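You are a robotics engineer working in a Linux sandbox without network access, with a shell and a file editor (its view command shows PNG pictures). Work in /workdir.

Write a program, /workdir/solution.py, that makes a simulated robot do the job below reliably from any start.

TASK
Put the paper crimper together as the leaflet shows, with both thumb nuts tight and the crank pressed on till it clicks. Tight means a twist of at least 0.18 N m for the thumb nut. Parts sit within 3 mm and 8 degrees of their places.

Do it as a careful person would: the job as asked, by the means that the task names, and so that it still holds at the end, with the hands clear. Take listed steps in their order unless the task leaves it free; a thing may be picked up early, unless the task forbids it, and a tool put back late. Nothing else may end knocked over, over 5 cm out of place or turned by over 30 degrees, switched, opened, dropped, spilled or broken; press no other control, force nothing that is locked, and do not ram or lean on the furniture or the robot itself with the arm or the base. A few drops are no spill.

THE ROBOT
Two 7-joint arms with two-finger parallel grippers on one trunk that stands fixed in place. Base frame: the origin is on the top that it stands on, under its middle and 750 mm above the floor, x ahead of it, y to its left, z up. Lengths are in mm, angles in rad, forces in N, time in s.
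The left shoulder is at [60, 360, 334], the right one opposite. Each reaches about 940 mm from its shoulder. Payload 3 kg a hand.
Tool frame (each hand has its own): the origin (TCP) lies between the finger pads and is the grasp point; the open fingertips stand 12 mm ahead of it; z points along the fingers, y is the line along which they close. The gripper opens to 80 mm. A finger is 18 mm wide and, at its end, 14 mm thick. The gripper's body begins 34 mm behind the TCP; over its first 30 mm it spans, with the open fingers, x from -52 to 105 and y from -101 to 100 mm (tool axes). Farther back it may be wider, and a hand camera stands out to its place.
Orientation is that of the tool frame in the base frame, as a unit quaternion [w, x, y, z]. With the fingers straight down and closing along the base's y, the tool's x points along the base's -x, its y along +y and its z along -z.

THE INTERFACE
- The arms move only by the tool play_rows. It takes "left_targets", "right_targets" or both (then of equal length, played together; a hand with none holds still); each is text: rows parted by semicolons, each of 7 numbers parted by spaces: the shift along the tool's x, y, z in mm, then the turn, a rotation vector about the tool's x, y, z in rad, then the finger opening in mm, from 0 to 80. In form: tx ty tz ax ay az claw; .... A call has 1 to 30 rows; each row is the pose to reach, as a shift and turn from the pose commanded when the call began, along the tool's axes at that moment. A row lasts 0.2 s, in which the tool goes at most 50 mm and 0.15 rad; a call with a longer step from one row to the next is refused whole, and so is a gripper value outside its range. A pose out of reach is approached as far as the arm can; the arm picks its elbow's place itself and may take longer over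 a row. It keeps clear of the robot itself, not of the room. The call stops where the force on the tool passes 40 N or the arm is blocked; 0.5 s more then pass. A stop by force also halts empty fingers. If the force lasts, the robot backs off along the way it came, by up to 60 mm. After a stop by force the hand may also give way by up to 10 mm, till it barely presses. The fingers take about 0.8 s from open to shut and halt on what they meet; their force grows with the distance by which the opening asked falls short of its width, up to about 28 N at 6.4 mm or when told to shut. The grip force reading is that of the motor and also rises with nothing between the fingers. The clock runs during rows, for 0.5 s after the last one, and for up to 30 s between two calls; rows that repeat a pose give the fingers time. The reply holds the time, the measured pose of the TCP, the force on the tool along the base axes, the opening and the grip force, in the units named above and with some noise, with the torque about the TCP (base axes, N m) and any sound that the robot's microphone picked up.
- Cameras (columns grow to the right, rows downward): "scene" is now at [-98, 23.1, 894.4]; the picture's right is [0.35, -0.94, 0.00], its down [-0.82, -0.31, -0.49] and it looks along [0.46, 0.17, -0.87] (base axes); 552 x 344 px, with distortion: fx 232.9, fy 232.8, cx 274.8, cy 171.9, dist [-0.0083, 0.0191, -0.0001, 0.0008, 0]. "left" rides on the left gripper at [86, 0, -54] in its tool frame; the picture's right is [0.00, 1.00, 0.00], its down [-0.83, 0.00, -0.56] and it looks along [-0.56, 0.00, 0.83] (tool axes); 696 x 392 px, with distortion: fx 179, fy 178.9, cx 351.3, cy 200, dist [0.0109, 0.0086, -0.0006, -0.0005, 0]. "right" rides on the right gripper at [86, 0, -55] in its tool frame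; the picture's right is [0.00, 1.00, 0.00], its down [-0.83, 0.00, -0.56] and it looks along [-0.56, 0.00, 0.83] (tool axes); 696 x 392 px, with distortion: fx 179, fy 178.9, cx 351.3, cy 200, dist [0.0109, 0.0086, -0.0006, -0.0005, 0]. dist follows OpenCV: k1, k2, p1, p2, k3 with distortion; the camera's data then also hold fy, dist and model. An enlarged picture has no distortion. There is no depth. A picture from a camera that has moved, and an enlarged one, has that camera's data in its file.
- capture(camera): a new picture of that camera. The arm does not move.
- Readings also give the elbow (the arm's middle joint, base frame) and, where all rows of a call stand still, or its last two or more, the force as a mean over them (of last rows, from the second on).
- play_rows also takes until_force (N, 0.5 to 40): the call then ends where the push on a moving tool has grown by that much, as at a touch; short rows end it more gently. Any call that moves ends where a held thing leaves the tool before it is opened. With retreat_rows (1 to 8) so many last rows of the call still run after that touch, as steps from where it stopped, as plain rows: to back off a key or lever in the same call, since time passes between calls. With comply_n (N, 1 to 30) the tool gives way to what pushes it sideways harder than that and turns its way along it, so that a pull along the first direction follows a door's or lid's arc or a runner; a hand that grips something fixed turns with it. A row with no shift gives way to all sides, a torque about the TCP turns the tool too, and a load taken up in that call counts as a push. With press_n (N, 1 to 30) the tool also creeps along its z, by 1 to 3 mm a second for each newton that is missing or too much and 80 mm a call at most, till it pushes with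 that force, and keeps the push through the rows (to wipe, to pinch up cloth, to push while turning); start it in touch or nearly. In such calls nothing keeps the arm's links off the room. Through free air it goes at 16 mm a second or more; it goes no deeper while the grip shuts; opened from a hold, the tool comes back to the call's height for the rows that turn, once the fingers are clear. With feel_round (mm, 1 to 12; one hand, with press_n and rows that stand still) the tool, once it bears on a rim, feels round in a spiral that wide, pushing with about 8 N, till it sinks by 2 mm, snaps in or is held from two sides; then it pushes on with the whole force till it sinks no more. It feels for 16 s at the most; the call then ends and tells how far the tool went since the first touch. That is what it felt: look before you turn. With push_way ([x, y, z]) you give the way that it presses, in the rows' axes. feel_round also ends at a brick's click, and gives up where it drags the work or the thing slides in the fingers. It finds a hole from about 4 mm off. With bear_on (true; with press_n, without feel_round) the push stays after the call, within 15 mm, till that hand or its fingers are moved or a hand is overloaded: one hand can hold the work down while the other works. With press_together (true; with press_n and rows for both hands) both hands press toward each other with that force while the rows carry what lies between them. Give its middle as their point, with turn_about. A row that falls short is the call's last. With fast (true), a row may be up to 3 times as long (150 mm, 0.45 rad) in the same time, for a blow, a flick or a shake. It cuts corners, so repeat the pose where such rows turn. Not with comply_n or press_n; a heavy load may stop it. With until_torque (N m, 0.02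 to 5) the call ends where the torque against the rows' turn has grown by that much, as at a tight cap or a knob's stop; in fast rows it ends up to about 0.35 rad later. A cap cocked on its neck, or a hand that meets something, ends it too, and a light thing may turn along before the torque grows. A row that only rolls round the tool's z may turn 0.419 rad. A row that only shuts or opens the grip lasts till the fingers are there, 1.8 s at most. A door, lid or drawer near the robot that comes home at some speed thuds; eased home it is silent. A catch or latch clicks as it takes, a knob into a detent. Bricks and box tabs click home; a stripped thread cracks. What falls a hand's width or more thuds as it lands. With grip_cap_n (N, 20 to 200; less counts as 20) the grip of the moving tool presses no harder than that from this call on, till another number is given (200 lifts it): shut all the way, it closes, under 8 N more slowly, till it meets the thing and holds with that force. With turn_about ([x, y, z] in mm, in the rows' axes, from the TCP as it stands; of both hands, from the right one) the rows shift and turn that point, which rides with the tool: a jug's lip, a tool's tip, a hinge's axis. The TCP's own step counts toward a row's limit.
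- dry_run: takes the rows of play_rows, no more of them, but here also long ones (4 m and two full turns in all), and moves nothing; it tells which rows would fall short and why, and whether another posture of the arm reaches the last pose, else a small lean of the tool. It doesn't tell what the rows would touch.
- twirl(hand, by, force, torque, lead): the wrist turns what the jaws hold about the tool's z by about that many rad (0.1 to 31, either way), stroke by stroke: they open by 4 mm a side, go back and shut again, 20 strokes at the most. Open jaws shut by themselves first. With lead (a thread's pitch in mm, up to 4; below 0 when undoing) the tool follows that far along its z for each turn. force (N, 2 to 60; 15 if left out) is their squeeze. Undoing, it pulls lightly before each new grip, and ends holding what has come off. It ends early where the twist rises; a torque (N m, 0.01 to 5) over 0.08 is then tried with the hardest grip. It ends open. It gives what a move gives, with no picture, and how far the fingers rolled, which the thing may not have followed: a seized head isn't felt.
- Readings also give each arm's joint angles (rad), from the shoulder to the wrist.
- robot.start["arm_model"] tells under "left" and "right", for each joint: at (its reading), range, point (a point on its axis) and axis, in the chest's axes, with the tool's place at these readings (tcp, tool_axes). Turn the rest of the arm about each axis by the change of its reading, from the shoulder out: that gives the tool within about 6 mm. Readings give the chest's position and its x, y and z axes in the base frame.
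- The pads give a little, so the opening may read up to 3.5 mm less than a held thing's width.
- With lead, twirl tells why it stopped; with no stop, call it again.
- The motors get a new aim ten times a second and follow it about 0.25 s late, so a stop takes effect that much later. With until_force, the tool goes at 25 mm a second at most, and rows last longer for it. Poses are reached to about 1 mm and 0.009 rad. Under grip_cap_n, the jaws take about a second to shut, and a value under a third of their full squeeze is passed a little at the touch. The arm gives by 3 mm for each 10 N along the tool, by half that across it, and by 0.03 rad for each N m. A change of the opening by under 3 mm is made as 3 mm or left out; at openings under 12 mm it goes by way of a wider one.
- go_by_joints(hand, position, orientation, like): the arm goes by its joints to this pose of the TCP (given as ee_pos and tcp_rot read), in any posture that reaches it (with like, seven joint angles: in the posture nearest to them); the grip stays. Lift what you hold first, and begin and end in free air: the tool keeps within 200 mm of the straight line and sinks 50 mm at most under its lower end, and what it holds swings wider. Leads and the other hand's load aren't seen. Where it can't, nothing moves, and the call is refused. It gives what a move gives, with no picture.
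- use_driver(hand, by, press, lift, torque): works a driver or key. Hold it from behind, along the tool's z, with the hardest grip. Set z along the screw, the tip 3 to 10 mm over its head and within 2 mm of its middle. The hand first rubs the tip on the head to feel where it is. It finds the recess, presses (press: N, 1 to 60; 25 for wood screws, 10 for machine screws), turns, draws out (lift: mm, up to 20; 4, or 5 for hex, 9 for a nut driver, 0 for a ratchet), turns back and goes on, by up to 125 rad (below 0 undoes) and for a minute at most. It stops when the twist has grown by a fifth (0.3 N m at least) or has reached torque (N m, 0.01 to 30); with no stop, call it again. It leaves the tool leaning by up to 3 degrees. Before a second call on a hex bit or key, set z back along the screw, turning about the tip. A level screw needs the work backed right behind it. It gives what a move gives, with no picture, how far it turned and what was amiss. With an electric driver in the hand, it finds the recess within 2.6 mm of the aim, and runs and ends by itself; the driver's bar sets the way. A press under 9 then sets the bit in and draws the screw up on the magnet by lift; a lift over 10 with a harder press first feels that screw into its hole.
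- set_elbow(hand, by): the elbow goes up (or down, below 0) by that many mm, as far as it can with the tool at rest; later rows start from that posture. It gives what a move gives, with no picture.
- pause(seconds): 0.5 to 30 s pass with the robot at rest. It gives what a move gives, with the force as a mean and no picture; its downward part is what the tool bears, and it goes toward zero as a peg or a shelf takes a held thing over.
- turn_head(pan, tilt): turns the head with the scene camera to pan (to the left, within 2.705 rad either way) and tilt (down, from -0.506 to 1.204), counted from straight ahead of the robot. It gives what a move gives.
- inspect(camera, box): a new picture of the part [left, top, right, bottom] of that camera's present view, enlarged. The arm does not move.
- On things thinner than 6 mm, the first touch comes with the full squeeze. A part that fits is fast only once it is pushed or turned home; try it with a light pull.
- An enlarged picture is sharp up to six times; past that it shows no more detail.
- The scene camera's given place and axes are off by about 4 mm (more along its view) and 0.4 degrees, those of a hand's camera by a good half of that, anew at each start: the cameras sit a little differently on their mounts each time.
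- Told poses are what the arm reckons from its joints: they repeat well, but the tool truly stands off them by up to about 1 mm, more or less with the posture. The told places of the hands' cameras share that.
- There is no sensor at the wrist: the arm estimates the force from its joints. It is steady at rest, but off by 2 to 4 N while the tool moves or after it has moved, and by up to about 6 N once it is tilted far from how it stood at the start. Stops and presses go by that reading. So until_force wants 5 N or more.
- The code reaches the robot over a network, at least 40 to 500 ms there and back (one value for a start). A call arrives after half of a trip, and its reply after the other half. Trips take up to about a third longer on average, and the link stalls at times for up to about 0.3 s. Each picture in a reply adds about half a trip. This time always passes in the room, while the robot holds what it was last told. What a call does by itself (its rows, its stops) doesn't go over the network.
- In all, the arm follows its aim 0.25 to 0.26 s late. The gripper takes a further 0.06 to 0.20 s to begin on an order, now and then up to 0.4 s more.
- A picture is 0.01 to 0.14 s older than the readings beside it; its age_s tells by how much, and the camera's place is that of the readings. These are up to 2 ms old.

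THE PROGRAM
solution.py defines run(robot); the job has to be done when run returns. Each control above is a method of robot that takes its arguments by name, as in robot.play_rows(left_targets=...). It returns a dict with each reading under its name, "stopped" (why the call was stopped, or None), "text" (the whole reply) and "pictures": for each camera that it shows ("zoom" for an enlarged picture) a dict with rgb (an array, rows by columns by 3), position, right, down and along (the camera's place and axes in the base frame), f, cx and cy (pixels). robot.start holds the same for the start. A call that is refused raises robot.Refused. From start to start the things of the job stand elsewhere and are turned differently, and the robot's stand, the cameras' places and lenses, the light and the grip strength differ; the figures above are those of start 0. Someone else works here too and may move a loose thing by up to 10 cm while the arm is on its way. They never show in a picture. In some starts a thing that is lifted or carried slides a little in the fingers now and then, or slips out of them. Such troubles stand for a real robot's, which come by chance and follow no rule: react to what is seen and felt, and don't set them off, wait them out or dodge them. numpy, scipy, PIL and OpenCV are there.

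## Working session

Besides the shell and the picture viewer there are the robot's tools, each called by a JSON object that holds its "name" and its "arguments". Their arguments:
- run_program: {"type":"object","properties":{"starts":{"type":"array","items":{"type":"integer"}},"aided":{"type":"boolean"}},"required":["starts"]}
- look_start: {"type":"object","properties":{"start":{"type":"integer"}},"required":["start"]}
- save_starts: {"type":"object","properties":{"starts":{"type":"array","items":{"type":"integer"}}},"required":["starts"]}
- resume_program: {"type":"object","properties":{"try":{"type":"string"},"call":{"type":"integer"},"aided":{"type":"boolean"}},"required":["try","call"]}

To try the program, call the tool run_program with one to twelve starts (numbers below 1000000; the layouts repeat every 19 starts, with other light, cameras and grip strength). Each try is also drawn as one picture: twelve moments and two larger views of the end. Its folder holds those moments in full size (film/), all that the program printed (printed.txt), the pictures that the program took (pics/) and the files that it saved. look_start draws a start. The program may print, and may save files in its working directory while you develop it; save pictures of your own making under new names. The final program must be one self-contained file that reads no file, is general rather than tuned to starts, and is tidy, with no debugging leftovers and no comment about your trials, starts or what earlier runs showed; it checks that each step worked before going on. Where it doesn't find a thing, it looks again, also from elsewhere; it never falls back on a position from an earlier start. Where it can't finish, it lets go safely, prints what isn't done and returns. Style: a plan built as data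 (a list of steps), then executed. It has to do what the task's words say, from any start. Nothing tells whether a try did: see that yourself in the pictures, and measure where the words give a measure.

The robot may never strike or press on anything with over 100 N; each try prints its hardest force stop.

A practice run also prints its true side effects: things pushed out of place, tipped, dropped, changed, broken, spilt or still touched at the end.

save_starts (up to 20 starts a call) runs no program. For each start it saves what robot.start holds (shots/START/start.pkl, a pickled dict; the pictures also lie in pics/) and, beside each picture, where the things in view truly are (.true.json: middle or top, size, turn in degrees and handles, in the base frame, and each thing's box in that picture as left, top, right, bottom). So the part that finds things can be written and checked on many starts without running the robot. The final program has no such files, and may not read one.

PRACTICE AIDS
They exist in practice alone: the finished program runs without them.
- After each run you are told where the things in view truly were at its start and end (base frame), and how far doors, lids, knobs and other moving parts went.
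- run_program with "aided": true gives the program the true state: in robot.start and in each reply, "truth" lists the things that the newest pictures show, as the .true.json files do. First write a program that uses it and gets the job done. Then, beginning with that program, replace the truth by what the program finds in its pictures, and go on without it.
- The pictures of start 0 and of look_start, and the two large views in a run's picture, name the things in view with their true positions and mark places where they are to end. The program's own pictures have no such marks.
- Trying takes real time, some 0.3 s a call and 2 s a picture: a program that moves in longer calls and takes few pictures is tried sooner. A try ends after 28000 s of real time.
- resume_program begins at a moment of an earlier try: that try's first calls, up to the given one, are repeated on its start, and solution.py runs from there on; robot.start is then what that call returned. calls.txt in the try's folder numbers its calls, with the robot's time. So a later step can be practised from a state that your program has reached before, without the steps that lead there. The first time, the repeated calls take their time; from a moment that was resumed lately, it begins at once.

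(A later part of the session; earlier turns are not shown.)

```bash
cd /workdir && cat src/10_geometry.py src/30_vision.py src/50_arm.py
```

```text
"""Puts the paper crimper together with a two-armed robot.

The scene camera finds the parts by colour and outline; the hands' cameras then measure them
and the base from close by. Every grasp is chosen by reach and clearance, every insertion is
guarded by force, and every step is checked. PLAN, at the end, lists the steps.
"""
from collections import namedtuple
from functools import lru_cache
from itertools import combinations, product

import cv2
import numpy as np
from numpy.linalg import inv, norm
from scipy.spatial.distance import cdist
from scipy.spatial.transform import Rotation

UP = np.array([0.0, 0.0, 1.0])


# ---------------------------------------------------------------- poses (4 x 4, mm)

def pose(position=(0, 0, 0), rotation=np.eye(3)):
    T = np.eye(4)
    T[:3, :3], T[:3, 3] = rotation, position
    return T


def shift(x=0.0, y=0.0, z=0.0):
    return pose((x, y, z))


def turn(axis, degrees):
    return pose(rotation=Rotation.from_euler(axis, degrees, degrees=True).as_matrix())


def twist(v):
    return pose(v[:3], Rotation.from_rotvec(v[3:]).as_matrix())


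def untwist(T):
    return np.r_[T[:3, 3], Rotation.from_matrix(T[:3, :3]).as_rotvec()]


def carry(T, points):
    return np.asarray(points, float) @ T[:3, :3].T + T[:3, 3]


def heading(T):
    """Direction of the x axis seen from above, in degrees."""
    return np.degrees(np.arctan2(T[1, 0], T[0, 0]))


def lean(T):
    """Angle of the z axis from the vertical, in degrees."""
    return np.degrees(np.arccos(np.clip(T[2, 2], -1, 1)))


def wrap(angle, period=360.0):
    return (angle + period / 2) % period - period / 2


def downward(position, yaw, pitch=0.0):
    """Tool pose with the fingers down; a positive pitch raises the hand's camera."""
    return pose(position) @ turn('z', yaw) @ turn('y', 180 + pitch)


# ---------------------------------------------------------------- fitting shapes to pictures

def camera_pose(picture):
    """The camera's x runs to the right, its y down and its z along the view."""
    axes = np.c_[picture['right'], picture['down'], picture['along']]
    return pose(picture['position'], Rotation.from_matrix(axes).as_matrix())


class View:
    """An undistorted picture, the pose of its camera, and what screens things from it."""

    def __init__(self, picture, offset=(0, 0, 0), mount_error=np.eye(4)):
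        self.told = pose(offset) @ camera_pose(picture)
        self.pose = self.told @ mount_error
        self.f, self.centre = picture['f'], np.array([picture['cx'], picture['cy']])
        self.rgb = picture['rgb']
        self.size = np.array(self.rgb.shape[1::-1])
        lab = cv2.cvtColor(self.rgb.astype(np.float32) / 255, cv2.COLOR_RGB2Lab)
        self.lab = cv2.GaussianBlur(lab, (0, 0), 0.9) * np.float32([1, 1.3, 1.3])
        self.screens = []

    def project(self, points):
        d = (points - self.pose[:3, 3]) @ self.pose[:3, :3]
        return self.f * d[..., :2] / np.maximum(d[..., 2:], 1) + self.centre

    def holds(self, pixels):
        return ((pixels > 3) & (pixels < self.size - 4)).all(-1)

    def seen(self, shape, T, around=()):
        """The outline points of a shape that show in the picture, their pixels and normals."""
        eye = self.pose[:3, 3]
        own = carry(inv(T), eye)
        rows = shape.outline(own)
        rows = rows[~shape.hides(own, rows[:, :3], -0.15)]
        points = carry(T, rows[:, :3])
        pixels = self.project(points)
        shown = self.holds(pixels)
        for other, place in [*around, *self.screens]:
            back = inv(place)
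            shown &= ~other.hides(carry(back, eye), carry(back, points), 0.6)
        along = self.project(points + 0.05 * rows[:, 3:] @ T[:3, :3].T) - pixels
        normals = along[:, ::-1] * [-1, 1] / np.maximum(norm(along, axis=1), 1e-9)[:, None]
        return points[shown], pixels[shown], normals[shown]

    def nearest_edges(self, pixels, normals, reach):
        """Signed distance in pixels along each normal to the likeliest edge, and its contrast."""
        steps = np.arange(-np.ceil(reach) - 2, np.ceil(reach) + 3)
        rungs = pixels[:, None] + steps[:, None] * normals[:, None]
        aside = normals[:, None, ::-1] * [1, -1]
        profile = sum(sample(self.lab, rungs + k * aside) for k in (-1.2, 0, 1.2)) / 3
        slope = norm(profile[:, 2:] - profile[:, :-2], axis=2) / 2
        before, at, after = slope[:, :-2], slope[:, 1:-1], slope[:, 2:]
        merit = (at >= before) * (at >= after) * np.sqrt(at) * np.exp(-(steps[2:-2] / reach) ** 2)
        best = np.arange(len(pixels)), merit.argmax(1)
        a, b, c = before[best], at[best], after[best]
        found = merit[best] > 0
        fine = found * 0.5 * (a - c) / np.minimum(a - 2 * b + c, -1e-6)
        return steps[2:-2][best[1]] + fine, b * found

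    def misfit(self, shape, T, around, reach):
        """For each outline point: its place, its pull in mm, the pull's direction and weight."""
        points, pixels, normals = self.seen(shape, T, around)
        if not len(points):
            return points, np.zeros(0), points, np.zeros(0)
        scale = self.f / ((points - self.pose[:3, 3]) @ self.pose[:3, 2])
        reach = max(reach, 1.5 / scale.mean())
        off, contrast = self.nearest_edges(pixels, normals, min(reach * scale.mean(), 60))
        ways = np.c_[normals, -(normals * (pixels - self.centre)).sum(1) / self.f]
        pull = off / scale
        weight = np.clip((contrast - 0.6) / 1.6, 0, 1) / (1 + (2.5 * pull / reach) ** 2)
        return points, pull, ways @ self.pose[:3, :3].T, weight


def sample(image, pixels):
    pixels = pixels.astype(np.float32)
    return cv2.remap(image, pixels[..., 0], pixels[..., 1], cv2.INTER_LINEAR,
                     borderMode=cv2.BORDER_REPLICATE)


def lever(points, ways, frame):
    """How far each point moves along its way for a small twist of the frame."""
    R = frame[:3, :3]
    return np.c_[ways @ R, np.cross(points - frame[:3, 3], ways) @ R]


def fit(views, shape, T, slack, around=(), reach=3.0, axes=np.eye(3)):
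    """Pulls the shape's outline onto the edges in the views.

    `slack` tells how far T may be off: along the axes in mm, then about them in degrees.
    """
    stiffness = (0.6 / (np.array(slack) * [1, 1, 1, *np.radians([1, 1, 1])])) ** 2
    frame = pose(carry(T, shape.middle), axes)
    start, moved = inv(frame) @ T, np.zeros(6)
    for reach in np.geomspace(reach, 0.5, 8):
        A, b = np.diag(stiffness), -stiffness * moved
        for view in views:
            points, pull, ways, weight = view.misfit(shape, T, around, reach)
            J = lever(points, ways, frame @ pose(moved[:3]))
            A, b = A + J.T @ (J * weight[:, None]), b + J.T @ (weight * pull)
        step = np.linalg.solve(A, b)
        moved = untwist(pose(moved[:3] + step[:3], (twist(step) @ twist(moved))[:3, :3]))
        T = frame @ twist(moved) @ start
    return T


def hits(views, shape, T, around):
    """How well each point of the shape's outline lies on an edge in the views, from 0 to 1."""
    reach = 1.5 if isinstance(shape, Assembly) else 0.9
    return np.concatenate([view.misfit(shape, T, around, reach)[3] for view in views])


def support(views, shape, T, around=()):
    """The share of the shape's outline that lies on edges in the views."""
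    weights = hits(views, shape, T, around)
    return weights.sum() / max(len(weights), 25)


def scatter(T, radius, count=8):
    """The pose, shifted sideways in all directions."""
    return [pose(step) @ T for step in ring(0, 0, 0, radius, count)[:, :3]]


def sighting(view, base):
    """Where one view alone shows the base."""
    def best(starts, reach):
        fits = [fit([view], SHAPES['base'], T, [6, 6, 6, 0.03, 0.03, 5], (), reach) for T in starts]
        return max(fits, key=lambda T: support([view], SHAPES['base'], T))

    rough = best([base, *scatter(base, 8), *scatter(base, 16, 12)], 7)
    return best([shift(z=z) @ T for T in (rough, *scatter(rough, 4, 4)) for z in (-6, 0, 6)], 5)


def fit_mount(base_views, base, pad_view, pads):
    """How a hand's camera truly sits, from views of the base and of the hand's own pads.

    At first the base is taken to lie on the table; the pads, once in reach, tell its height.
    """
    sightings = np.array([sighting(view, base) for view in base_views])
    design = np.vstack([np.c_[np.eye(3)[:, :2], -view.told[:3, :3]] for view in base_views])
    x, y, *displaced = np.linalg.lstsq(design, sightings[:, :3, 3].ravel(), rcond=None)[0]
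    error, base = pose(displaced), pose((x, y, 0), sightings[0, :3, :3])
    for reach in np.geomspace(3, 0.5, 16):
        coarse = reach > 1.8
        stiffness = np.r_[1e-3, 1e-3, 1e4 if coarse else 0.3, 2e3, 2e3, 1e-3, [0.1] * 3, [2e4] * 3]
        A, b = np.diag(stiffness), np.zeros(12)
        b[6:] = -stiffness[6:] * untwist(error)
        shape = SHAPES['base'] if coarse else BASE_CIRCLES
        subjects = [(view, shape, base, 1) for view in base_views]
        for view, shape, T, loose in subjects + [(pad_view, *pads, 0)] * (not coarse):
            view.pose = view.told @ error
            points, pull, ways, weight = view.misfit(shape, T, (), reach)
            J = np.c_[loose * lever(points, ways, base), -lever(points, ways, view.pose)]
            A, b = A + J.T @ (J * weight[:, None]), b + J.T @ (weight * pull)
        step = np.linalg.solve(A, b)
        base, error = base @ twist(step[:6]), error @ twist(step[6:])
    return error, base


# ---------------------------------------------------------------- the robot

class Setback(Exception):
    """Something went wrong that a new look and a new attempt may mend."""


class Link:
    """The robot's controls and its newest readings."""

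    def __init__(self, robot):
        self.robot, self.readings, self.sounds = robot, robot.start, []

    def call(self, control, **arguments):
        try:
            reply = getattr(self.robot, control)(**arguments)
        except self.robot.Refused as refusal:
            raise Setback(f'{control} was refused: {refusal}') from None
        if 'left_ee_pos' in reply:
            self.readings = reply
        self.sounds += [text for text in reply['text'].splitlines() if text.startswith('heard')]
        return reply


class Camera:
    def __init__(self, link, name):
        picture = link.readings['pictures'][name]
        self.link, self.name = link, name
        self.f, self.centre = picture['f'], np.array([picture['cx'], picture['cy']])
        self.size = np.array(picture['rgb'].shape[1::-1])
        self.offset, self.mount_error = np.zeros(3), np.eye(4)

    def enlarge(self, place, points, margin):
        """A view that frames the points, with the camera at that place."""
        local = carry(inv(place), points)
        depth = np.maximum(local[:, 2:], 10)
        pixels = self.f * local[:, :2] / depth + self.centre
        spare = margin * self.f / depth.mean()
        low, high = pixels.min(0) - spare, pixels.max(0) + spare
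        half = self.size / 2 * np.clip(((high - low) / self.size).max(), 1 / 6, 1)
        middle = np.clip((low + high) / 2, half, self.size - half)
        box = [int(round(edge)) for edge in (*(middle - half), *(middle + half))]
        reply = self.link.call('inspect', camera=self.name, box=box)
        return View(reply['pictures']['zoom'], self.offset, self.mount_error)


JOINT_MARGINS = np.array([0.5, 0.4, 0.5, 0.25, 0.5, 0.4, 0.6])


class Chain:
    """Kinematics of one arm, for many postures at once."""

    def __init__(self, start, side):
        model = start['arm_model'][side]
        chest = pose(start['chest position'], np.array(start['chest axes']).T)
        self.at = np.array(model['at'])
        self.low, self.high = np.array(model['range']).T
        self.points = carry(chest, model['point'])
        axes = np.array(model['axis']) @ chest[:3, :3].T
        self.axes = axes / norm(axes, axis=1)[:, None]
        self.skews = np.array([np.cross(np.eye(3), axis) for axis in self.axes])
        tool = Rotation.from_matrix(np.array(model['tool_axes']).T).as_matrix()
        self.tool = chest @ pose(model['tcp'], tool)

    def forward(self, q):
        """Tool poses, and a point on each joint's axis and that axis."""
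        T = np.tile(np.eye(4), (len(q), 1, 1))
        points, axes = np.empty((2, len(q), 7, 3))
        for i, skew in enumerate(self.skews):
            R = T[:, :3, :3]
            points[:, i], axes[:, i] = R @ self.points[i] + T[:, :3, 3], R @ self.axes[i]
            angle = (q[:, i] - self.at[i])[:, None, None]
            R = R @ (np.eye(3) + np.sin(angle) * skew + (1 - np.cos(angle)) * (skew @ skew))
            T[:, :3, :3], T[:, :3, 3] = R, points[:, i] - R @ self.points[i]
        return T @ self.tool, points, axes

    def solve(self, goals, q, rounds=45):
        """Postures near q that reach the goals, and what share of the margins they keep (or -1)."""
        middle, half = (self.low + self.high) / 2, (self.high - self.low) / 2
        for left in range(rounds, 0, -1):
            T, points, axes = self.forward(q)
            turns = Rotation.from_matrix(goals[:, :3, :3] @ T[:, :3, :3].transpose(0, 2, 1))
            error = np.c_[(goals - T)[:, :3, 3] / 300, turns.as_rotvec()]
            Jt = np.concatenate([np.cross(axes, T[:, None, :3, 3] - points) / 300, axes], 2)
            J = Jt.transpose(0, 2, 1)
            u = (q - middle) / half
            ease = -0.25 * (left > 6) * (u ** 5 + u * [0, 0, 0.5, 0, 0, 0, 0])
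            rest = error[..., None] - J @ ease[..., None]
            step = ease + (Jt @ np.linalg.solve(J @ Jt + 1e-3 * np.eye(6), rest))[..., 0]
            step *= 0.4 / np.maximum(np.abs(step).max(1, keepdims=True), 0.4)
            q = np.clip(q + step, self.low, self.high)
        room = (np.minimum(q - self.low, self.high - q) / JOINT_MARGINS).min(1)
        return q, np.where(np.abs(error).max(1) < 0.004, room, -1.0)


def rows_text(rows):
    return ';'.join(' '.join(f'{value:.4f}' for value in row) for row in rows)


class Arm:
    """One arm, its hand's camera, and the thing that it holds.

    That is the `load`, at `hold` in the tool frame; `taken_from` is the pose in which it lay.
    Rows count from the pose last commanded, so that pose is kept in `aim`.
    """

    def __init__(self, link, side):
        self.link, self.side = link, side
        self.chain, self.camera = Chain(link.readings, side), Camera(link, side)
        self.mount = inv(self.tool) @ camera_pose(link.readings['pictures'][side])
        self.aim, self.opening = self.tool, 80
        self.load = self.hold = self.taken_from = None

    def read(self, name):
        return self.link.readings[f'{self.side}_{name}']

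    @property
    def tool(self):
        w, *xyz = self.read('tcp_rot')
        return pose(self.read('ee_pos') + self.camera.offset,
                    Rotation.from_quat([*xyz, w]).as_matrix())

    @property
    def posture(self):
        return np.array(self.read('joint angles'))

    @property
    def twist_felt(self):
        """The torque against a roll about the tool's z."""
        return -np.dot(self.read('torque'), self.tool[:3, 2])

    @property
    def parked(self):
        return np.abs(self.posture - PARKED).max() < 0.35

    def settle(self, reply, aim):
        """Takes in a move's reply; tells whether the move ran to its end."""
        complete = not reply['stopped'] and 'out of reach' not in reply['text']
        lag = untwist(inv(self.tool) @ aim)
        most = np.repeat([0.7, 0.006], 3) * (1 if norm(self.read('ft_force')) < 6 else 10)
        self.aim = self.tool @ twist(np.clip(lag, -most, most) * complete)
        if self.load:
            self.load.pose = self.tool @ self.hold
            if self.read('width') < 4:
                lost, self.load = self.load, None
                raise Setback(f'the {lost.kind} is no longer in the hand')
        return complete

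    def play(self, rows, **options):
        reply = self.link.call('play_rows', **{f'{self.side}_targets': rows_text(rows)}, **options)
        self.opening = rows[-1][6]
        complete = self.settle(reply, self.aim @ twist(np.array(rows[-1][:6])))
        if 'press_n' in options:
            self.aim = self.tool
        return complete

    def move(self, goal, step=45, **options):
        """Goes straight to the goal, by so many mm a row; tells whether it got there."""
        while True:
            way = untwist(inv(self.aim) @ goal)
            if abs(way[5]) > 0.3 and norm(way[:3]) < 1 and norm(way[3:5]) < 0.01:
                return self.roll(way[5], **options)
            count = max(1, int(np.ceil(max(norm(way[:3]) / step, norm(way[3:]) / 0.14))))
            rows = [[*way * k / count, self.opening] for k in range(1, min(count, 30) + 1)]
            if not self.play(rows, **options):
                return False
            if count <= 30:
                return True

    def can_move(self, goal):
        rows = rows_text([[*untwist(inv(self.aim) @ goal), self.opening]])
        reply = self.link.call('dry_run', **{f'{self.side}_targets': rows})
        return 'would fall short' not in reply['text']

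    def roll(self, angle, advance=0.0, **options):
        """Turns about the tool's z and advances along it."""
        count = int(np.ceil(abs(angle) / 0.41))
        return self.play([[0, 0, advance * k / count, 0, 0, angle * k / count, self.opening]
                          for k in range(1, count + 1)], **options)

    def set_fingers(self, opening):
        self.play([[0, 0, 0, 0, 0, 0, opening]] * 2)
        return self.read('width')

    def go(self, posture, goal=None):
        """Goes by the joints to a posture, and tells whether it got there.

        The goal, if given, is the tool's exact pose in that posture.
        """
        goal = self.chain.forward(np.array([posture]))[0][0] if goal is None else goal
        *xyz, w = Rotation.from_matrix(goal[:3, :3]).as_quat().tolist()
        try:
            reply = self.link.call('go_by_joints', hand=self.side, like=list(map(float, posture)),
                                   position=(goal[:3, 3] - self.camera.offset).tolist(),
                                   orientation=[w, *xyz])
        except Setback:
            return self.glide(posture) and self.move(goal)
        if not self.settle(reply, goal):
            raise Setback(f'the {self.side} arm was stopped on its way')
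        return True

    def glide(self, posture):
        """Takes the tool along the same way in rows, which may pass nearer to the other arm."""
        count = int(np.abs(posture - self.posture).sum() / 0.01) + 2
        poses = self.chain.forward(np.linspace(self.posture, posture, count))[0]
        poses = shift(*self.camera.offset) @ poses
        steps = np.array([untwist(inv(a) @ b) for a, b in zip(poses, poses[1:])])
        shares = np.maximum(norm(steps[:, :3], axis=1) / 32, norm(steps[:, 3:], axis=1) / 0.11)
        marks = poses[1:][np.diff(shares.cumsum().astype(int), append=-1) != 0]
        for leg in np.array_split(marks, len(marks) // 16 + 1):
            if not self.play([[*untwist(inv(self.aim) @ T), self.opening] for T in leg]):
                return False
        return True

    def look(self, points, margin):
        view = self.camera.enlarge(self.tool @ self.mount, points, margin)
        view.screens = [(finger_shape(round(self.read('width'), 1)), self.tool)]
        view.screens += [tuple(self.load)] if self.load else []
        return view


def folded(swing, roll=0.0):
    """A posture with the hand high up and near the shoulder."""
    return np.array([swing, -0.6, 0, 2.42, 0, 1.32, roll])


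PARKED = np.array([-2.55, -0.2, 0, 2.15, 0, 1.6, 0])
```

```bash
cd /workdir && cat src/20_shapes.py; cat dev/trace.py
```

```text
# ---------------------------------------------------------------- shapes of the things

def ring(x, y, z, radius, count=32):
    """Outline samples: rows of a point and the tangent there."""
    a = np.arange(count) * 2 * np.pi / count
    c, s, o = np.cos(a), np.sin(a), np.zeros(count)
    return np.c_[x + radius * c, y + radius * s, z + o, -s, c, o]


def line(a, b, count, spare=0.08):
    a, b = np.array(a, float), np.array(b, float)
    along = np.linspace(spare, 1 - spare, count)[:, None]
    return np.c_[a + along * (b - a), np.tile((b - a) / norm(b - a), (count, 1))]


def polygon(corners, z, count, spare=0.08):
    return np.vstack([line([*a, z], [*b, z], count, spare)
                      for a, b in zip(corners, np.roll(corners, -1, 0))])


def rectangle(x0, x1, y0, y1, z, count):
    return polygon(np.array([[x0, y0], [x1, y0], [x1, y1], [x0, y1]]), z, count)


def span(a, b, pitch):
    return np.linspace(a, b, int(np.ceil(abs(b - a) / pitch)) + 1)


def hulls(rods=(), boxes=()):
    """Points that span each of the convex pieces."""
    pieces = [np.vstack([ring(x, y, z, radius, 16)[:, :3] for z in ends])
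              for x, y, radius, *ends in rods]
    return pieces + [np.array(list(product(box[:2], box[2:4], box[4:]))) for box in boxes]


class Shape:
    """A rigid thing: its visible edges, and its bulk as upright rods and boxes.

    A rod is (x, y, radius, foot, top), a box (x0, x1, y0, y1, z0, z1).
    The sides of the rods in `smooth` show as straight edges.
    """

    def __init__(self, edges, rods=(), boxes=(), smooth=()):
        self.edges = np.vstack(edges)
        self.rods, self.boxes, self.smooth = list(rods), list(boxes), list(smooth)
        self.hulls = hulls(self.rods, self.boxes)
        skin = [self.edges[:, :3]]
        for x, y, radius, foot, top in self.rods:
            count = int(radius * 1.5) + 4
            skin += [ring(x, y, z, radius, count)[:, :3] for z in span(foot, top, 7)]
        for x0, x1, y0, y1, z0, z1 in self.boxes:
            count = int(max(x1 - x0, y1 - y0) / 6) + 2
            skin += [rectangle(x0, x1, y0, y1, z, count)[:, :3] for z in (z0, z1)]
            skin.append([(x, y, z1) for x in span(x0, x1, 13) for y in span(y0, y1, 13)])
        self.skin = np.vstack(skin)
        self.middle = (self.skin.min(0) + self.skin.max(0)) / 2
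        self.radius = norm(self.skin - self.middle, axis=1).max()

    def outline(self, eye):
        rows = [self.edges]
        for x, y, radius, foot, top in self.smooth:
            bearing = np.arctan2(eye[1] - y, eye[0] - x)
            half = np.arccos(min(radius / np.hypot(eye[0] - x, eye[1] - y), 1))
            for a in (bearing - half, bearing + half):
                at = x + radius * np.cos(a), y + radius * np.sin(a)
                rows.append(line([*at, foot], [*at, top], min(int((top - foot) / 2) + 2, 14)))
        return np.vstack(rows)

    def hides(self, eye, points, grow):
        """Which points lie behind the bulk, grown by so many mm, seen from the eye."""
        ray = points - eye
        ray[np.abs(ray) < 1e-9] = 1e-9
        hidden = np.zeros(len(points), bool)
        for x, y, radius, foot, top in self.rods:
            off = eye[:2] - (x, y)
            a, b = (ray[:, :2] ** 2).sum(1), ray[:, :2] @ off
            root = np.sqrt(np.maximum(b * b - a * (off @ off - (radius + grow) ** 2), 0))
            ends = (np.array([[foot - grow], [top + grow]]) - eye[2]) / ray[:, 2]
            enter = np.maximum((-b - root) / a, ends.min(0))
            leave = np.minimum((-b + root) / a, ends.max(0))
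            hidden |= (enter < leave) & (enter < 1) & (leave > 0)
        for box in self.boxes:
            low = (np.array(box[0::2]) - grow - eye) / ray
            high = (np.array(box[1::2]) + grow - eye) / ray
            enter, leave = np.minimum(low, high).max(1), np.maximum(low, high).min(1)
            hidden |= (enter < leave) & (enter < 1) & (leave > 0)
        return hidden


TEETH = 14
TOOTH = 360 / TEETH
PLATE_TOP, PIN_TOP, POST_TOP = 15.5, 35.0, 75.0
PIN_X, POST_X, KNOB_X = 21.3, 65.0, 35.2


def base_shape(straight_edges=True):
    """The x axis points from the white pin to the pink one."""
    edges, rods = [], []
    for side in (-1, 1):
        edges += [ring(side * PIN_X, 0, PLATE_TOP + 0.05, 16.75, 40),
                  ring(side * PIN_X, 0, PLATE_TOP + 0.6, 8, 20),
                  ring(side * PIN_X, 0, PIN_TOP, 3, 20), ring(side * POST_X, 0, POST_TOP, 3, 32)]
        rods += [(side * PIN_X, 0, 4, PLATE_TOP + 1, PIN_TOP - 1),
                 (side * POST_X, 0, 4, PLATE_TOP + 1, POST_TOP - 1)]
    if straight_edges:
        edges += [rectangle(-82.1, 82.1, -42.2, 42.2, PLATE_TOP - 0.1, 16),
                  rectangle(-82.4, 82.4, -42.4, 42.4, 0.6, 16)]
    plate = (-82.1, 82.1, -42.2, 42.2, 0.6, PLATE_TOP - 0.1)
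    return Shape(edges, rods, [plate], rods if straight_edges else ())


def roller_shape(height):
    """A tooth points along x."""
    corners = np.array([(r * np.cos(a + w / r), r * np.sin(a + w / r))
                        for a in np.radians(TOOTH * np.arange(TEETH))
                        for r, w in ((17.4, -2.7), (24, -1.05), (24, 1.05), (17.4, 2.7))])
    shaft = (0, 0, 4, 37, height - 1)
    edges = [polygon(corners, 36, 2, 0.3), polygon(corners, 0, 2, 0.3), ring(0, 0, height, 2.8, 16)]
    return Shape(edges, [(0, 0, 22.5, 0.5, 35), (0, 0, 17.4, 0, 36), shaft], smooth=[shaft])


def sleeve_shape():
    body = (0, 0, 9.15, 0.5, 38.5)
    edges = [ring(0, 0, 0.5, 9.15), ring(0, 0, 38.5, 9.15), ring(0, 0, 0.3, 4.5, 20),
             ring(0, 0, 38.7, 4.5, 20)]
    return Shape(edges, [body], smooth=[body])


def bridge_shape():
    edges = [rectangle(-77.8, 77.8, -13.9, 13.9, z, 14) for z in (0.1, 7.9)]
    edges += [ring(x, 0, z, 4.7, 20) for x in (-POST_X, -PIN_X, PIN_X, POST_X) for z in (0.1, 7.9)]
    return Shape(edges, boxes=[(-77.8, 77.8, -13.9, 13.9, 0.1, 7.9)])


def nut_shape():
    wheel, boss = (0, 0, 14.3, 5.2, 13.9), (0, 0, 8, 0.2, 5.2)
    edges = [ring(0, 0, 13.9, 14.3, 48), ring(0, 0, 5.2, 14.3, 48), ring(0, 0, 0.2, 8, 24),
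             ring(0, 0, 13.9, 4.4, 20), ring(0, 0, 0.2, 4.4, 20)]
    return Shape(edges, [wheel, boss], smooth=[wheel])


def crank_shape():
    """The hub stands on the origin, the arm runs along x to the knob."""
    hub, knob = (0, 0, 9, 0.5, 25.3), (KNOB_X, 0, 8, 32, 46)
    edges = [ring(0, 0, 0.3, 8.8), ring(0, 0, 14, 9), ring(0, 0, 25.7, 8.6),
             ring(KNOB_X, 0, 47.6, 7.1)]
    for z in (18.7, 25.2):
        edges += [line([10, y, z], [41.5, y, z], 10) for y in (-5.3, 5.3)]
        edges.append(line([41.9, -5, z], [41.9, 5, z], 3))
    return Shape(edges, [hub, knob, (KNOB_X, 0, 5, 25.5, 32), (KNOB_X, 0, 7.1, 46, 47.6)],
                 [(0, 41.9, -5.3, 5.3, 18.7, 25.2)], [hub, knob])


def board_shape(pegs, blocks):
    edges = [rectangle(-90, 90, -100, 100, 5.8, 24)]
    edges += [ring(x, y, top, radius, 12) for x, y, radius, _, top in pegs]
    edges += [rectangle(*block[:4], block[5], 2) for block in blocks]
    return Shape(edges, pegs, [(-90, 90, -100, 100, 0, 5.8)] + blocks, pegs)


def leaflet_shape():
    """The sheet, with y running up from the middle of its foot."""
    return Shape([rectangle(-210, 210, 0, 297, 0, 60)], boxes=[(-210, 210, 0, 297, -4, 0)])


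PAD_BACK, PAD_TIP, PAD_HALF = -5.0, 13.5, 9.0


@lru_cache(maxsize=None)
def finger_shape(opening):
    """The fingers and the gripper's body in the tool frame; the edges are those of the pads."""
    edges, boxes = [], [(-22, 22, -101, 101, -100, -34)]
    for side in (-1, 1):
        inner, outer = side * (opening / 2 + 1.5), side * (opening / 2 + 9.75)
        edges += [line([x, inner, z], [x, outer, z], 8, 0.15)
                  for x, z in ((8.85, PAD_BACK), (-8.85, PAD_BACK), (8.7, PAD_BACK + 15.5))]
        edges.append(line([8.85, outer, PAD_BACK], [8.7, outer, PAD_BACK + 15.5], 12))
        for near, far, z0, z1 in ((0, 14, PAD_BACK, PAD_TIP), (8, 21, -16, PAD_BACK),
                                  (14, 28, -34, -14)):
            ys = sorted(side * (opening / 2 + y) for y in (near, far))
            boxes.append((-8.7, 8.7, *ys, z0, z1))
    return Shape(edges, boxes=boxes)


@lru_cache(maxsize=None)
def hand_shape(opening):
    """The fingers and the body, with the plug on one side of it and the camera on the other."""
    fingers = finger_shape(opening)
    return Shape([fingers.edges], boxes=fingers.boxes + [(-52, -20, -20, 20, -100, -48),
                                                         (20, 106, -35, 35, -100, -42)])


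BASE_CIRCLES = base_shape(straight_edges=False)
TIP = Shape([ring(0, 0, 0, 2.9)], [(0, 0, 4, -10, -1)], smooth=[(0, 0, 4, -10, -1)])
SHAPES = {
    'base': base_shape(),
    'idler roller': roller_shape(48.2),
    'drive roller': roller_shape(63.2),
    'sleeve': sleeve_shape(),
    'bridge': bridge_shape(),
    'thumb nut': nut_shape(),
    'crank': crank_shape(),
    'leaflet': leaflet_shape(),
    'roller board': board_shape(
        [(x, -50.5, 3.4, 6, 21) for x in (-48, 48)],
        [(x - 4, x + 4, y, y + 7, 6, 22) for x in (-40, 40) for y in (23, 60)]),
    'fittings board': board_shape(
        [(-50, -70, 3.2, 6, 22), (35, -70, 3.2, 6, 22), (-50, -3, 2.9, 6, 15),
         (35, -3, 2.9, 6, 15), (-35, 65, 3, 6, 18)], [(-5, 3, 59, 71, 6, 24)]),
}


class Assembly:
    """The shape of the base with the parts on it. Loose and toothed parts only hide the others."""

    def __init__(self, parts):
        base = SHAPES['base']
        self.middle, self.radius, self.skin = base.middle, base.radius, base.skin
        self.members = [(base, np.eye(4))] + [(part.shape, part.seat) for part in parts]
        self.showing = self.members[:1] + [
            (part.shape, part.seat) for part in parts
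            if part.placed and part.kind in ('sleeve', 'bridge', 'thumb nut')]

    def outline(self, eye):
        outlines = [(shape.outline(carry(inv(T), eye)), T) for shape, T in self.showing]
        return np.vstack([np.c_[carry(T, rows[:, :3]), rows[:, 3:] @ T[:3, :3].T]
                          for rows, T in outlines])

    def hides(self, eye, points, grow):
        return np.any([shape.hides(carry(inv(T), eye), carry(inv(T), points), grow)
                       for shape, T in self.members], 0)


# ======== development trace ========
import pickle, time, traceback
np.set_printoptions(precision=2, suppress=True, linewidth=220)
RESUME = None
STOP_AFTER = None
_T = dict(n=0, pic=0, clock=0, truth=[], log=open('trace.txt', 'w'), views=[])
def _log(*a): print(*a, file=_T['log'], flush=True)
def _show(T): return '%s lean %.1f yaw %.1f' % (T[:3, 3], lean(T), heading(T))
_TN = {'base': 'crimper base', 'leaflet': 'crimper leaflet', 'bridge': 'bridge plate', 'sleeve': 'spacer sleeve'}
def _true(th):
    c = [t for t in _T['truth'] if t['name'] == _TN.get(th.kind, th.kind)]
    if not c: return ''
    t = min(c, key=lambda t: norm(th.middle - t['centre']))
    return 'mid %s TRUE %s yaw %s tilt %s' % (th.middle.round(1), t['centre'], t.get('yaw'), t.get('tilt'))
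_call = Link.call
def _traced(self, control, **kw):
    args = {k: (('%d rows ..' % (v.count(';') + 1)) + ' '.join('%g' % round(float(x), 2) for x in v.split(';')[-1].split()) if isinstance(v, str) and k.endswith('targets') else np.round(v, 2).tolist() if isinstance(v, list) else v) for k, v in kw.items() if k not in ('orientation', 'box')}
    try: r = _call(self, control, **kw)
    except Setback as e:
        _log('   refused' if control == 'go_by_joints' else '   REFUSED', control, args, str(e)[:200]); _T['n'] += 0; raise
    _T['n'] += 1
    if r.get('truth'): _T['truth'] = r['truth']
    if control == 'inspect': _T['last'] = r['pictures']['zoom']; return r
    side = kw.get('hand') or ('left' if 'left_targets' in kw else 'right' if 'right_targets' in kw else _T.get('side', 'left')); _T['side'] = side
    notes = [x[:260] for x in r['text'].split('\n') if not x.startswith(('left_', 'right_', 'chest', 'clock', 'head', 'left joints', 'right joints', 'stops so far'))]
    if 'left_ee_pos' in r:
        _T['clock'] = r['clock']
        _log('   %d t%.0f %s' % (_T['n'], r['clock'], control[:4]), ' '.join('%s=%s' % (k[:7], v) for k, v in args.items() if k != 'hand'), '->', side[0], r[side + '_ee_pos'], 'F', r[side + '_ft_force'], 'Tz', r[side + '_torque'][2], 'w', r[side + '_width'], notes or '')
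    else: _log('   %d %s' % (_T['n'], control), [n[:200] for n in notes] if control == 'dry_run' and 'short' in r['text'] else '')
    return r
Link.call = _traced
def _save(name, views, items, around=()):
    _T['pic'] += 1; ims = []
    for v in views:
        img = v.rgb.copy()
        for (shape, T), col in zip(items, [(0, 255, 0), (0, 255, 255), (255, 0, 255), (255, 255, 0)] * 9):
            for u in v.seen(shape, T, around)[1]: cv2.circle(img, tuple(int(round(x * 16)) for x in u), 12, col, -1, cv2.LINE_AA, 4)
        ims.append(cv2.resize(img, views[0].rgb.shape[1::-1]))
    img = np.hstack(ims) if len(ims) < 4 else np.vstack([np.hstack(ims[:3]), np.hstack(ims[3:6])])
    f = 'o%03d_%s' % (_T['pic'], name.replace(' ', '_')); cv2.imwrite(f + '.jpg', img[:, :, ::-1], [1, 85])
    return f
def _keep(f, views, **more):
    pickle.dump(dict(views=[dict(png=cv2.imencode('.jpg', v.rgb, [1, 97])[1], pose=v.pose, told=v.told, f=v.f, centre=v.centre, screens=[(next((k for k, s in SHAPES.items() if s is sh), None) or -2 * sh.boxes[1][3], T) for sh, T in v.screens]) for v in views], **more), open(f + '.pkl', 'wb'))
_locate = locate
def locate(views, thing, things):
    before = thing.pose; rivals = thing.rivals; t0 = time.process_time(); ok = _locate(views, thing, things); around = thing.neighbours(things)
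    f = _save(thing.kind, views, [tuple(thing)], around); _keep(f, views, kind=thing.kind, before=before, rivals=rivals, after=thing.pose, around=[(t.kind, t.pose) for t in around], mounted=[(t.kind, t.seat) for t in _T['job'].mounted])
    b = _T['job'].base
    _log(' LOCATE', f, ok, _show(thing.pose), 'moved', (thing.pose - before)[:3, 3], 'sup %.2f' % support(views, *thing, around), _true(thing), 'onbase %s' % _show(inv(b.pose) @ thing.pose) if b and thing.kind != 'base' and norm(thing.middle - b.middle) < 110 and thing.pose[2, 3] > 14 else '', '%.1fs' % (time.process_time() - t0))
    return ok
_hold = Job.measure_hold
def _mh(self, arm):
    H = arm.hold; look = arm.look; got = []
    arm.look = lambda *a: got.append(look(*a)) or got[-1]
    try: _hold(self, arm)
    finally:
        del arm.look
        if got:
            f = _save('held', got, [tuple(arm.load)]); _keep(f, got, kind=arm.load.kind, before=arm.tool @ H, after=arm.load.pose, tool=arm.tool)
            m = arm.load.shape.middle
            _log(' HOLD', f, 'shift', carry(arm.hold, m) - carry(H, m), 'turn', np.degrees(untwist(arm.hold @ inv(H))[3:]), 'sup %.2f' % support(got, *arm.load), _show(arm.load.pose), _true(arm.load))
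Job.measure_hold = _mh
_fm = fit_mount
def fit_mount(views, T, pad_view, pads):
    e, T = _fm(views, T, pad_view, pads)
    f = _save('mount', views, [(SHAPES['base'], T)]); _keep(f, views + [pad_view])
    _log(' MOUNT', f, untwist(e)[:3], np.degrees(untwist(e)[3:]), _show(T), 'sup %.2f pads %.2f' % (support(views, BASE_CIRCLES, T), support([pad_view], *pads)))
    return e, T
_still = Job.still_there
def _st(self, arm, thing):
    look = arm.look; got = []
    arm.look = lambda *a: got.append(look(*a)) or got[-1]
    try: ok = _still(self, arm, thing)
    finally: del arm.look
    around = thing.neighbours(self.things); T = fit(got, *thing, [4, 4, 0.1, 0.1, 0.1, 1], around); ray = thing.middle - got[0].pose[:3, 3]
    _log(' STILL', bool(ok), '' if ok else _save('still', got, [tuple(thing)], around), thing.kind, (T - thing.pose)[:3, 3], 'across %.1f sup %.2f' % (norm(np.cross((T - thing.pose)[:3, 3], ray)) / norm(ray), support(got, thing.shape, T, around)))
    return ok
Job.still_there = _st
_tip = Job.tip_offset
def _to(self, views, x, top):
    o = _tip(self, views, x, top); _log(' TIP', o); return o
Job.tip_offset = _to
_stock = Job.take_stock
def _ts(self, views, former, *m):
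    _stock(self, views, former, *m); f = _save('survey', views, [tuple(t) for t in self.things]); _keep(f, views)
    _log(' STOCK', f, 'missing', self.missing())
    for t in self.things: _log('     ', t.kind, _show(t.pose), _true(t))
Job.take_stock = _ts
_choose = Job.choose_grasp
def _cg(self, thing, x):
    t0 = time.process_time(); g = _choose(self, thing, x)
    _log(' GRASP', thing.kind, g and (g.arm.side, 'grip', [i for i, h in enumerate(PARTS[thing.kind].grips) if h is g.grip], 'w', g.grip.width, 'cant', g.grip.cant, 'cost %.1f' % g.cost, 'direct', bool(g.direct), str(g.tool[:3, 3]), str(g.tool[:3, 2])), '%.1fs' % (time.process_time() - t0))
    return g
Job.choose_grasp = _cg
def _state(job):
    th = lambda t: (t.kind, t.pose, t.rivals, t.seat, t.placed)
    return dict(start=_T['start'], n=_T['n'], base=job.base and th(job.base), loose=[th(t) for t in job.loose], mounted=[th(t) for t in job.mounted], scene=job.scene.offset,
                arms={s: (a.camera.offset, a.camera.mount_error, a.aim, a.opening) for s, a in job.arms.items()})
class _Shell:
    def __init__(s, robot, start): s._r, s.start = robot, start
    def __getattr__(s, k): return getattr(s._r, k)
_persist = Job.persist
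def _p(self, name, action, arguments):
    k = [p[0] for p in PLAN].index(name)
    if k < _T.get('first', 0): return True
    _log('STEP', k, name, 'call', _T['n'], 't', _T['clock']); pickle.dump(dict(_state(self), step=k), open('state_%02d.pkl' % k, 'wb'))
    if k in _T.setdefault('shoves', list(_rng.choice(np.arange(2, 15), BASE_CHAOS, replace=False))):
        d = carry(turn('z', _rng.uniform(0, 360)), [_rng.uniform(25, 70), 0, 0]); a = _rng.uniform(-20, 20)
        self.place_base(pose(d) @ self.base.pose @ turn('z', a)); _log(' CHAOS base belief', d, a)
    ok = _persist(self, name, action, arguments)
    if STOP_AFTER == k: raise SystemExit
    return ok
Job.persist = _p
MAX_SURVEYS = 7
_sv = Job.survey
def _survey(self):
    _T['surveys'] = _T.get('surveys', 0) + 1
    if _T['surveys'] > MAX_SURVEYS: raise SystemExit
    _sv(self)
Job.survey = _survey
_sinit = Setback.__init__
def _si(self, *a):
    if 'go_by_joints was' not in a[0]: _log(' SETBACK', *a)
    Exception.__init__(self, *a)
Setback.__init__ = _si
_init = Job.__init__
def _i(self, robot):
    _T['job'] = self
    if not RESUME: _T['start'] = robot.start; return _init(self, robot)
    st = pickle.load(open(RESUME, 'rb')); _T['start'] = st['start']; _init(self, _Shell(robot, st['start'])); self.link.readings = robot.start
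    def th(d):
        t = Thing(d[0], d[1]); t.rivals, t.seat = d[2:4]; t.placed = d[4] if len(d) > 4 else t.seat is not None; return t
    self.base = st['base'] and th(st['base']); self.loose = [th(d) for d in st['loose']]; self.mounted = [th(d) for d in st['mounted']]; self.scene.offset = st['scene']
    for s, a in self.arms.items(): a.camera.offset, a.camera.mount_error, a.aim, a.opening = st['arms'][s]
    if 'left_ee_pos' not in robot.start: self.link.readings = robot.pause(seconds=0.5); st['n'] += 1
    _T['n'], _T['first'] = st['n'], st['step']
Job.__init__ = _i
CHAOS = 0
BASE_CHAOS = 0
_rng = np.random.default_rng()
_take = Job.take
def _tk(self, thing, grasp):
    _take(self, thing, grasp); arm = grasp.arm; key = ('drop', thing.kind)
    if _rng.random() < CHAOS and key not in _T:
        _T[key] = 1; pitch = _rng.choice([0, 0, 25, 40]); over = _rng.random() < 0.3
        if over:
            self.travel(arm, way_to_seat(self.room(arm), thing.kind, arm.hold, arm.read('width'), self.seats(thing.kind, _rng.choice([-POST_X, POST_X, PIN_X])))[0])
            arm.move(shift(*_rng.normal(0, 15, 2)) @ arm.aim)
        elif pitch and arm.can_move(arm.aim @ turn('y', pitch)): arm.move(arm.aim @ turn('y', pitch))
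        _log(' CHAOS drop', thing.kind, 'pitch', pitch, 'over base' * int(over), _show(thing.pose))
        arm.set_fingers(80); arm.set_fingers(0)
Job.take = _tk
FAULTS = 0
_mh2 = Job.measure_hold
def _mh3(self, arm):
    key = ('hold', arm.load.kind)
    if key not in _T and _rng.random() < FAULTS * (3 if arm.load.kind == 'bridge' else 0.7):
        _T[key] = 1; _log(' CHAOS hold'); raise Setback('fault: hold')
    _mh2(self, arm)
Job.measure_hold = _mh3
_loc2 = locate
def locate(views, thing, things):
    key = ('loc', thing.kind)
    if thing.seat is not None and key not in _T and _rng.random() < FAULTS * (1 if thing.kind == 'crank' else 0.5):
        _T[key] = 1; _log(' CHAOS locate', thing.kind); return False
    return _loc2(views, thing, things)
_ts2 = Job.take_stock
def _ts3(self, views, former, *m):
    first = self.base is None; _ts2(self, views, former, *m); parts = [t for t in self.loose if t.kind in PARTS]
    if first and parts and _rng.random() < 1.5 * FAULTS:
        t = parts[_rng.integers(len(parts))]; self.loose.remove(t); _log(' CHAOS unseen', t.kind, t.middle)
Job.take_stock = _ts3
_run = run
def run(robot):
    try:
        _run(robot)
    except SystemExit: pass
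    except Exception: _log(traceback.format_exc()); print(traceback.format_exc()[-700:])
    _log('END', _T['n'], _T['clock']); print('end at', _T['clock'])
```

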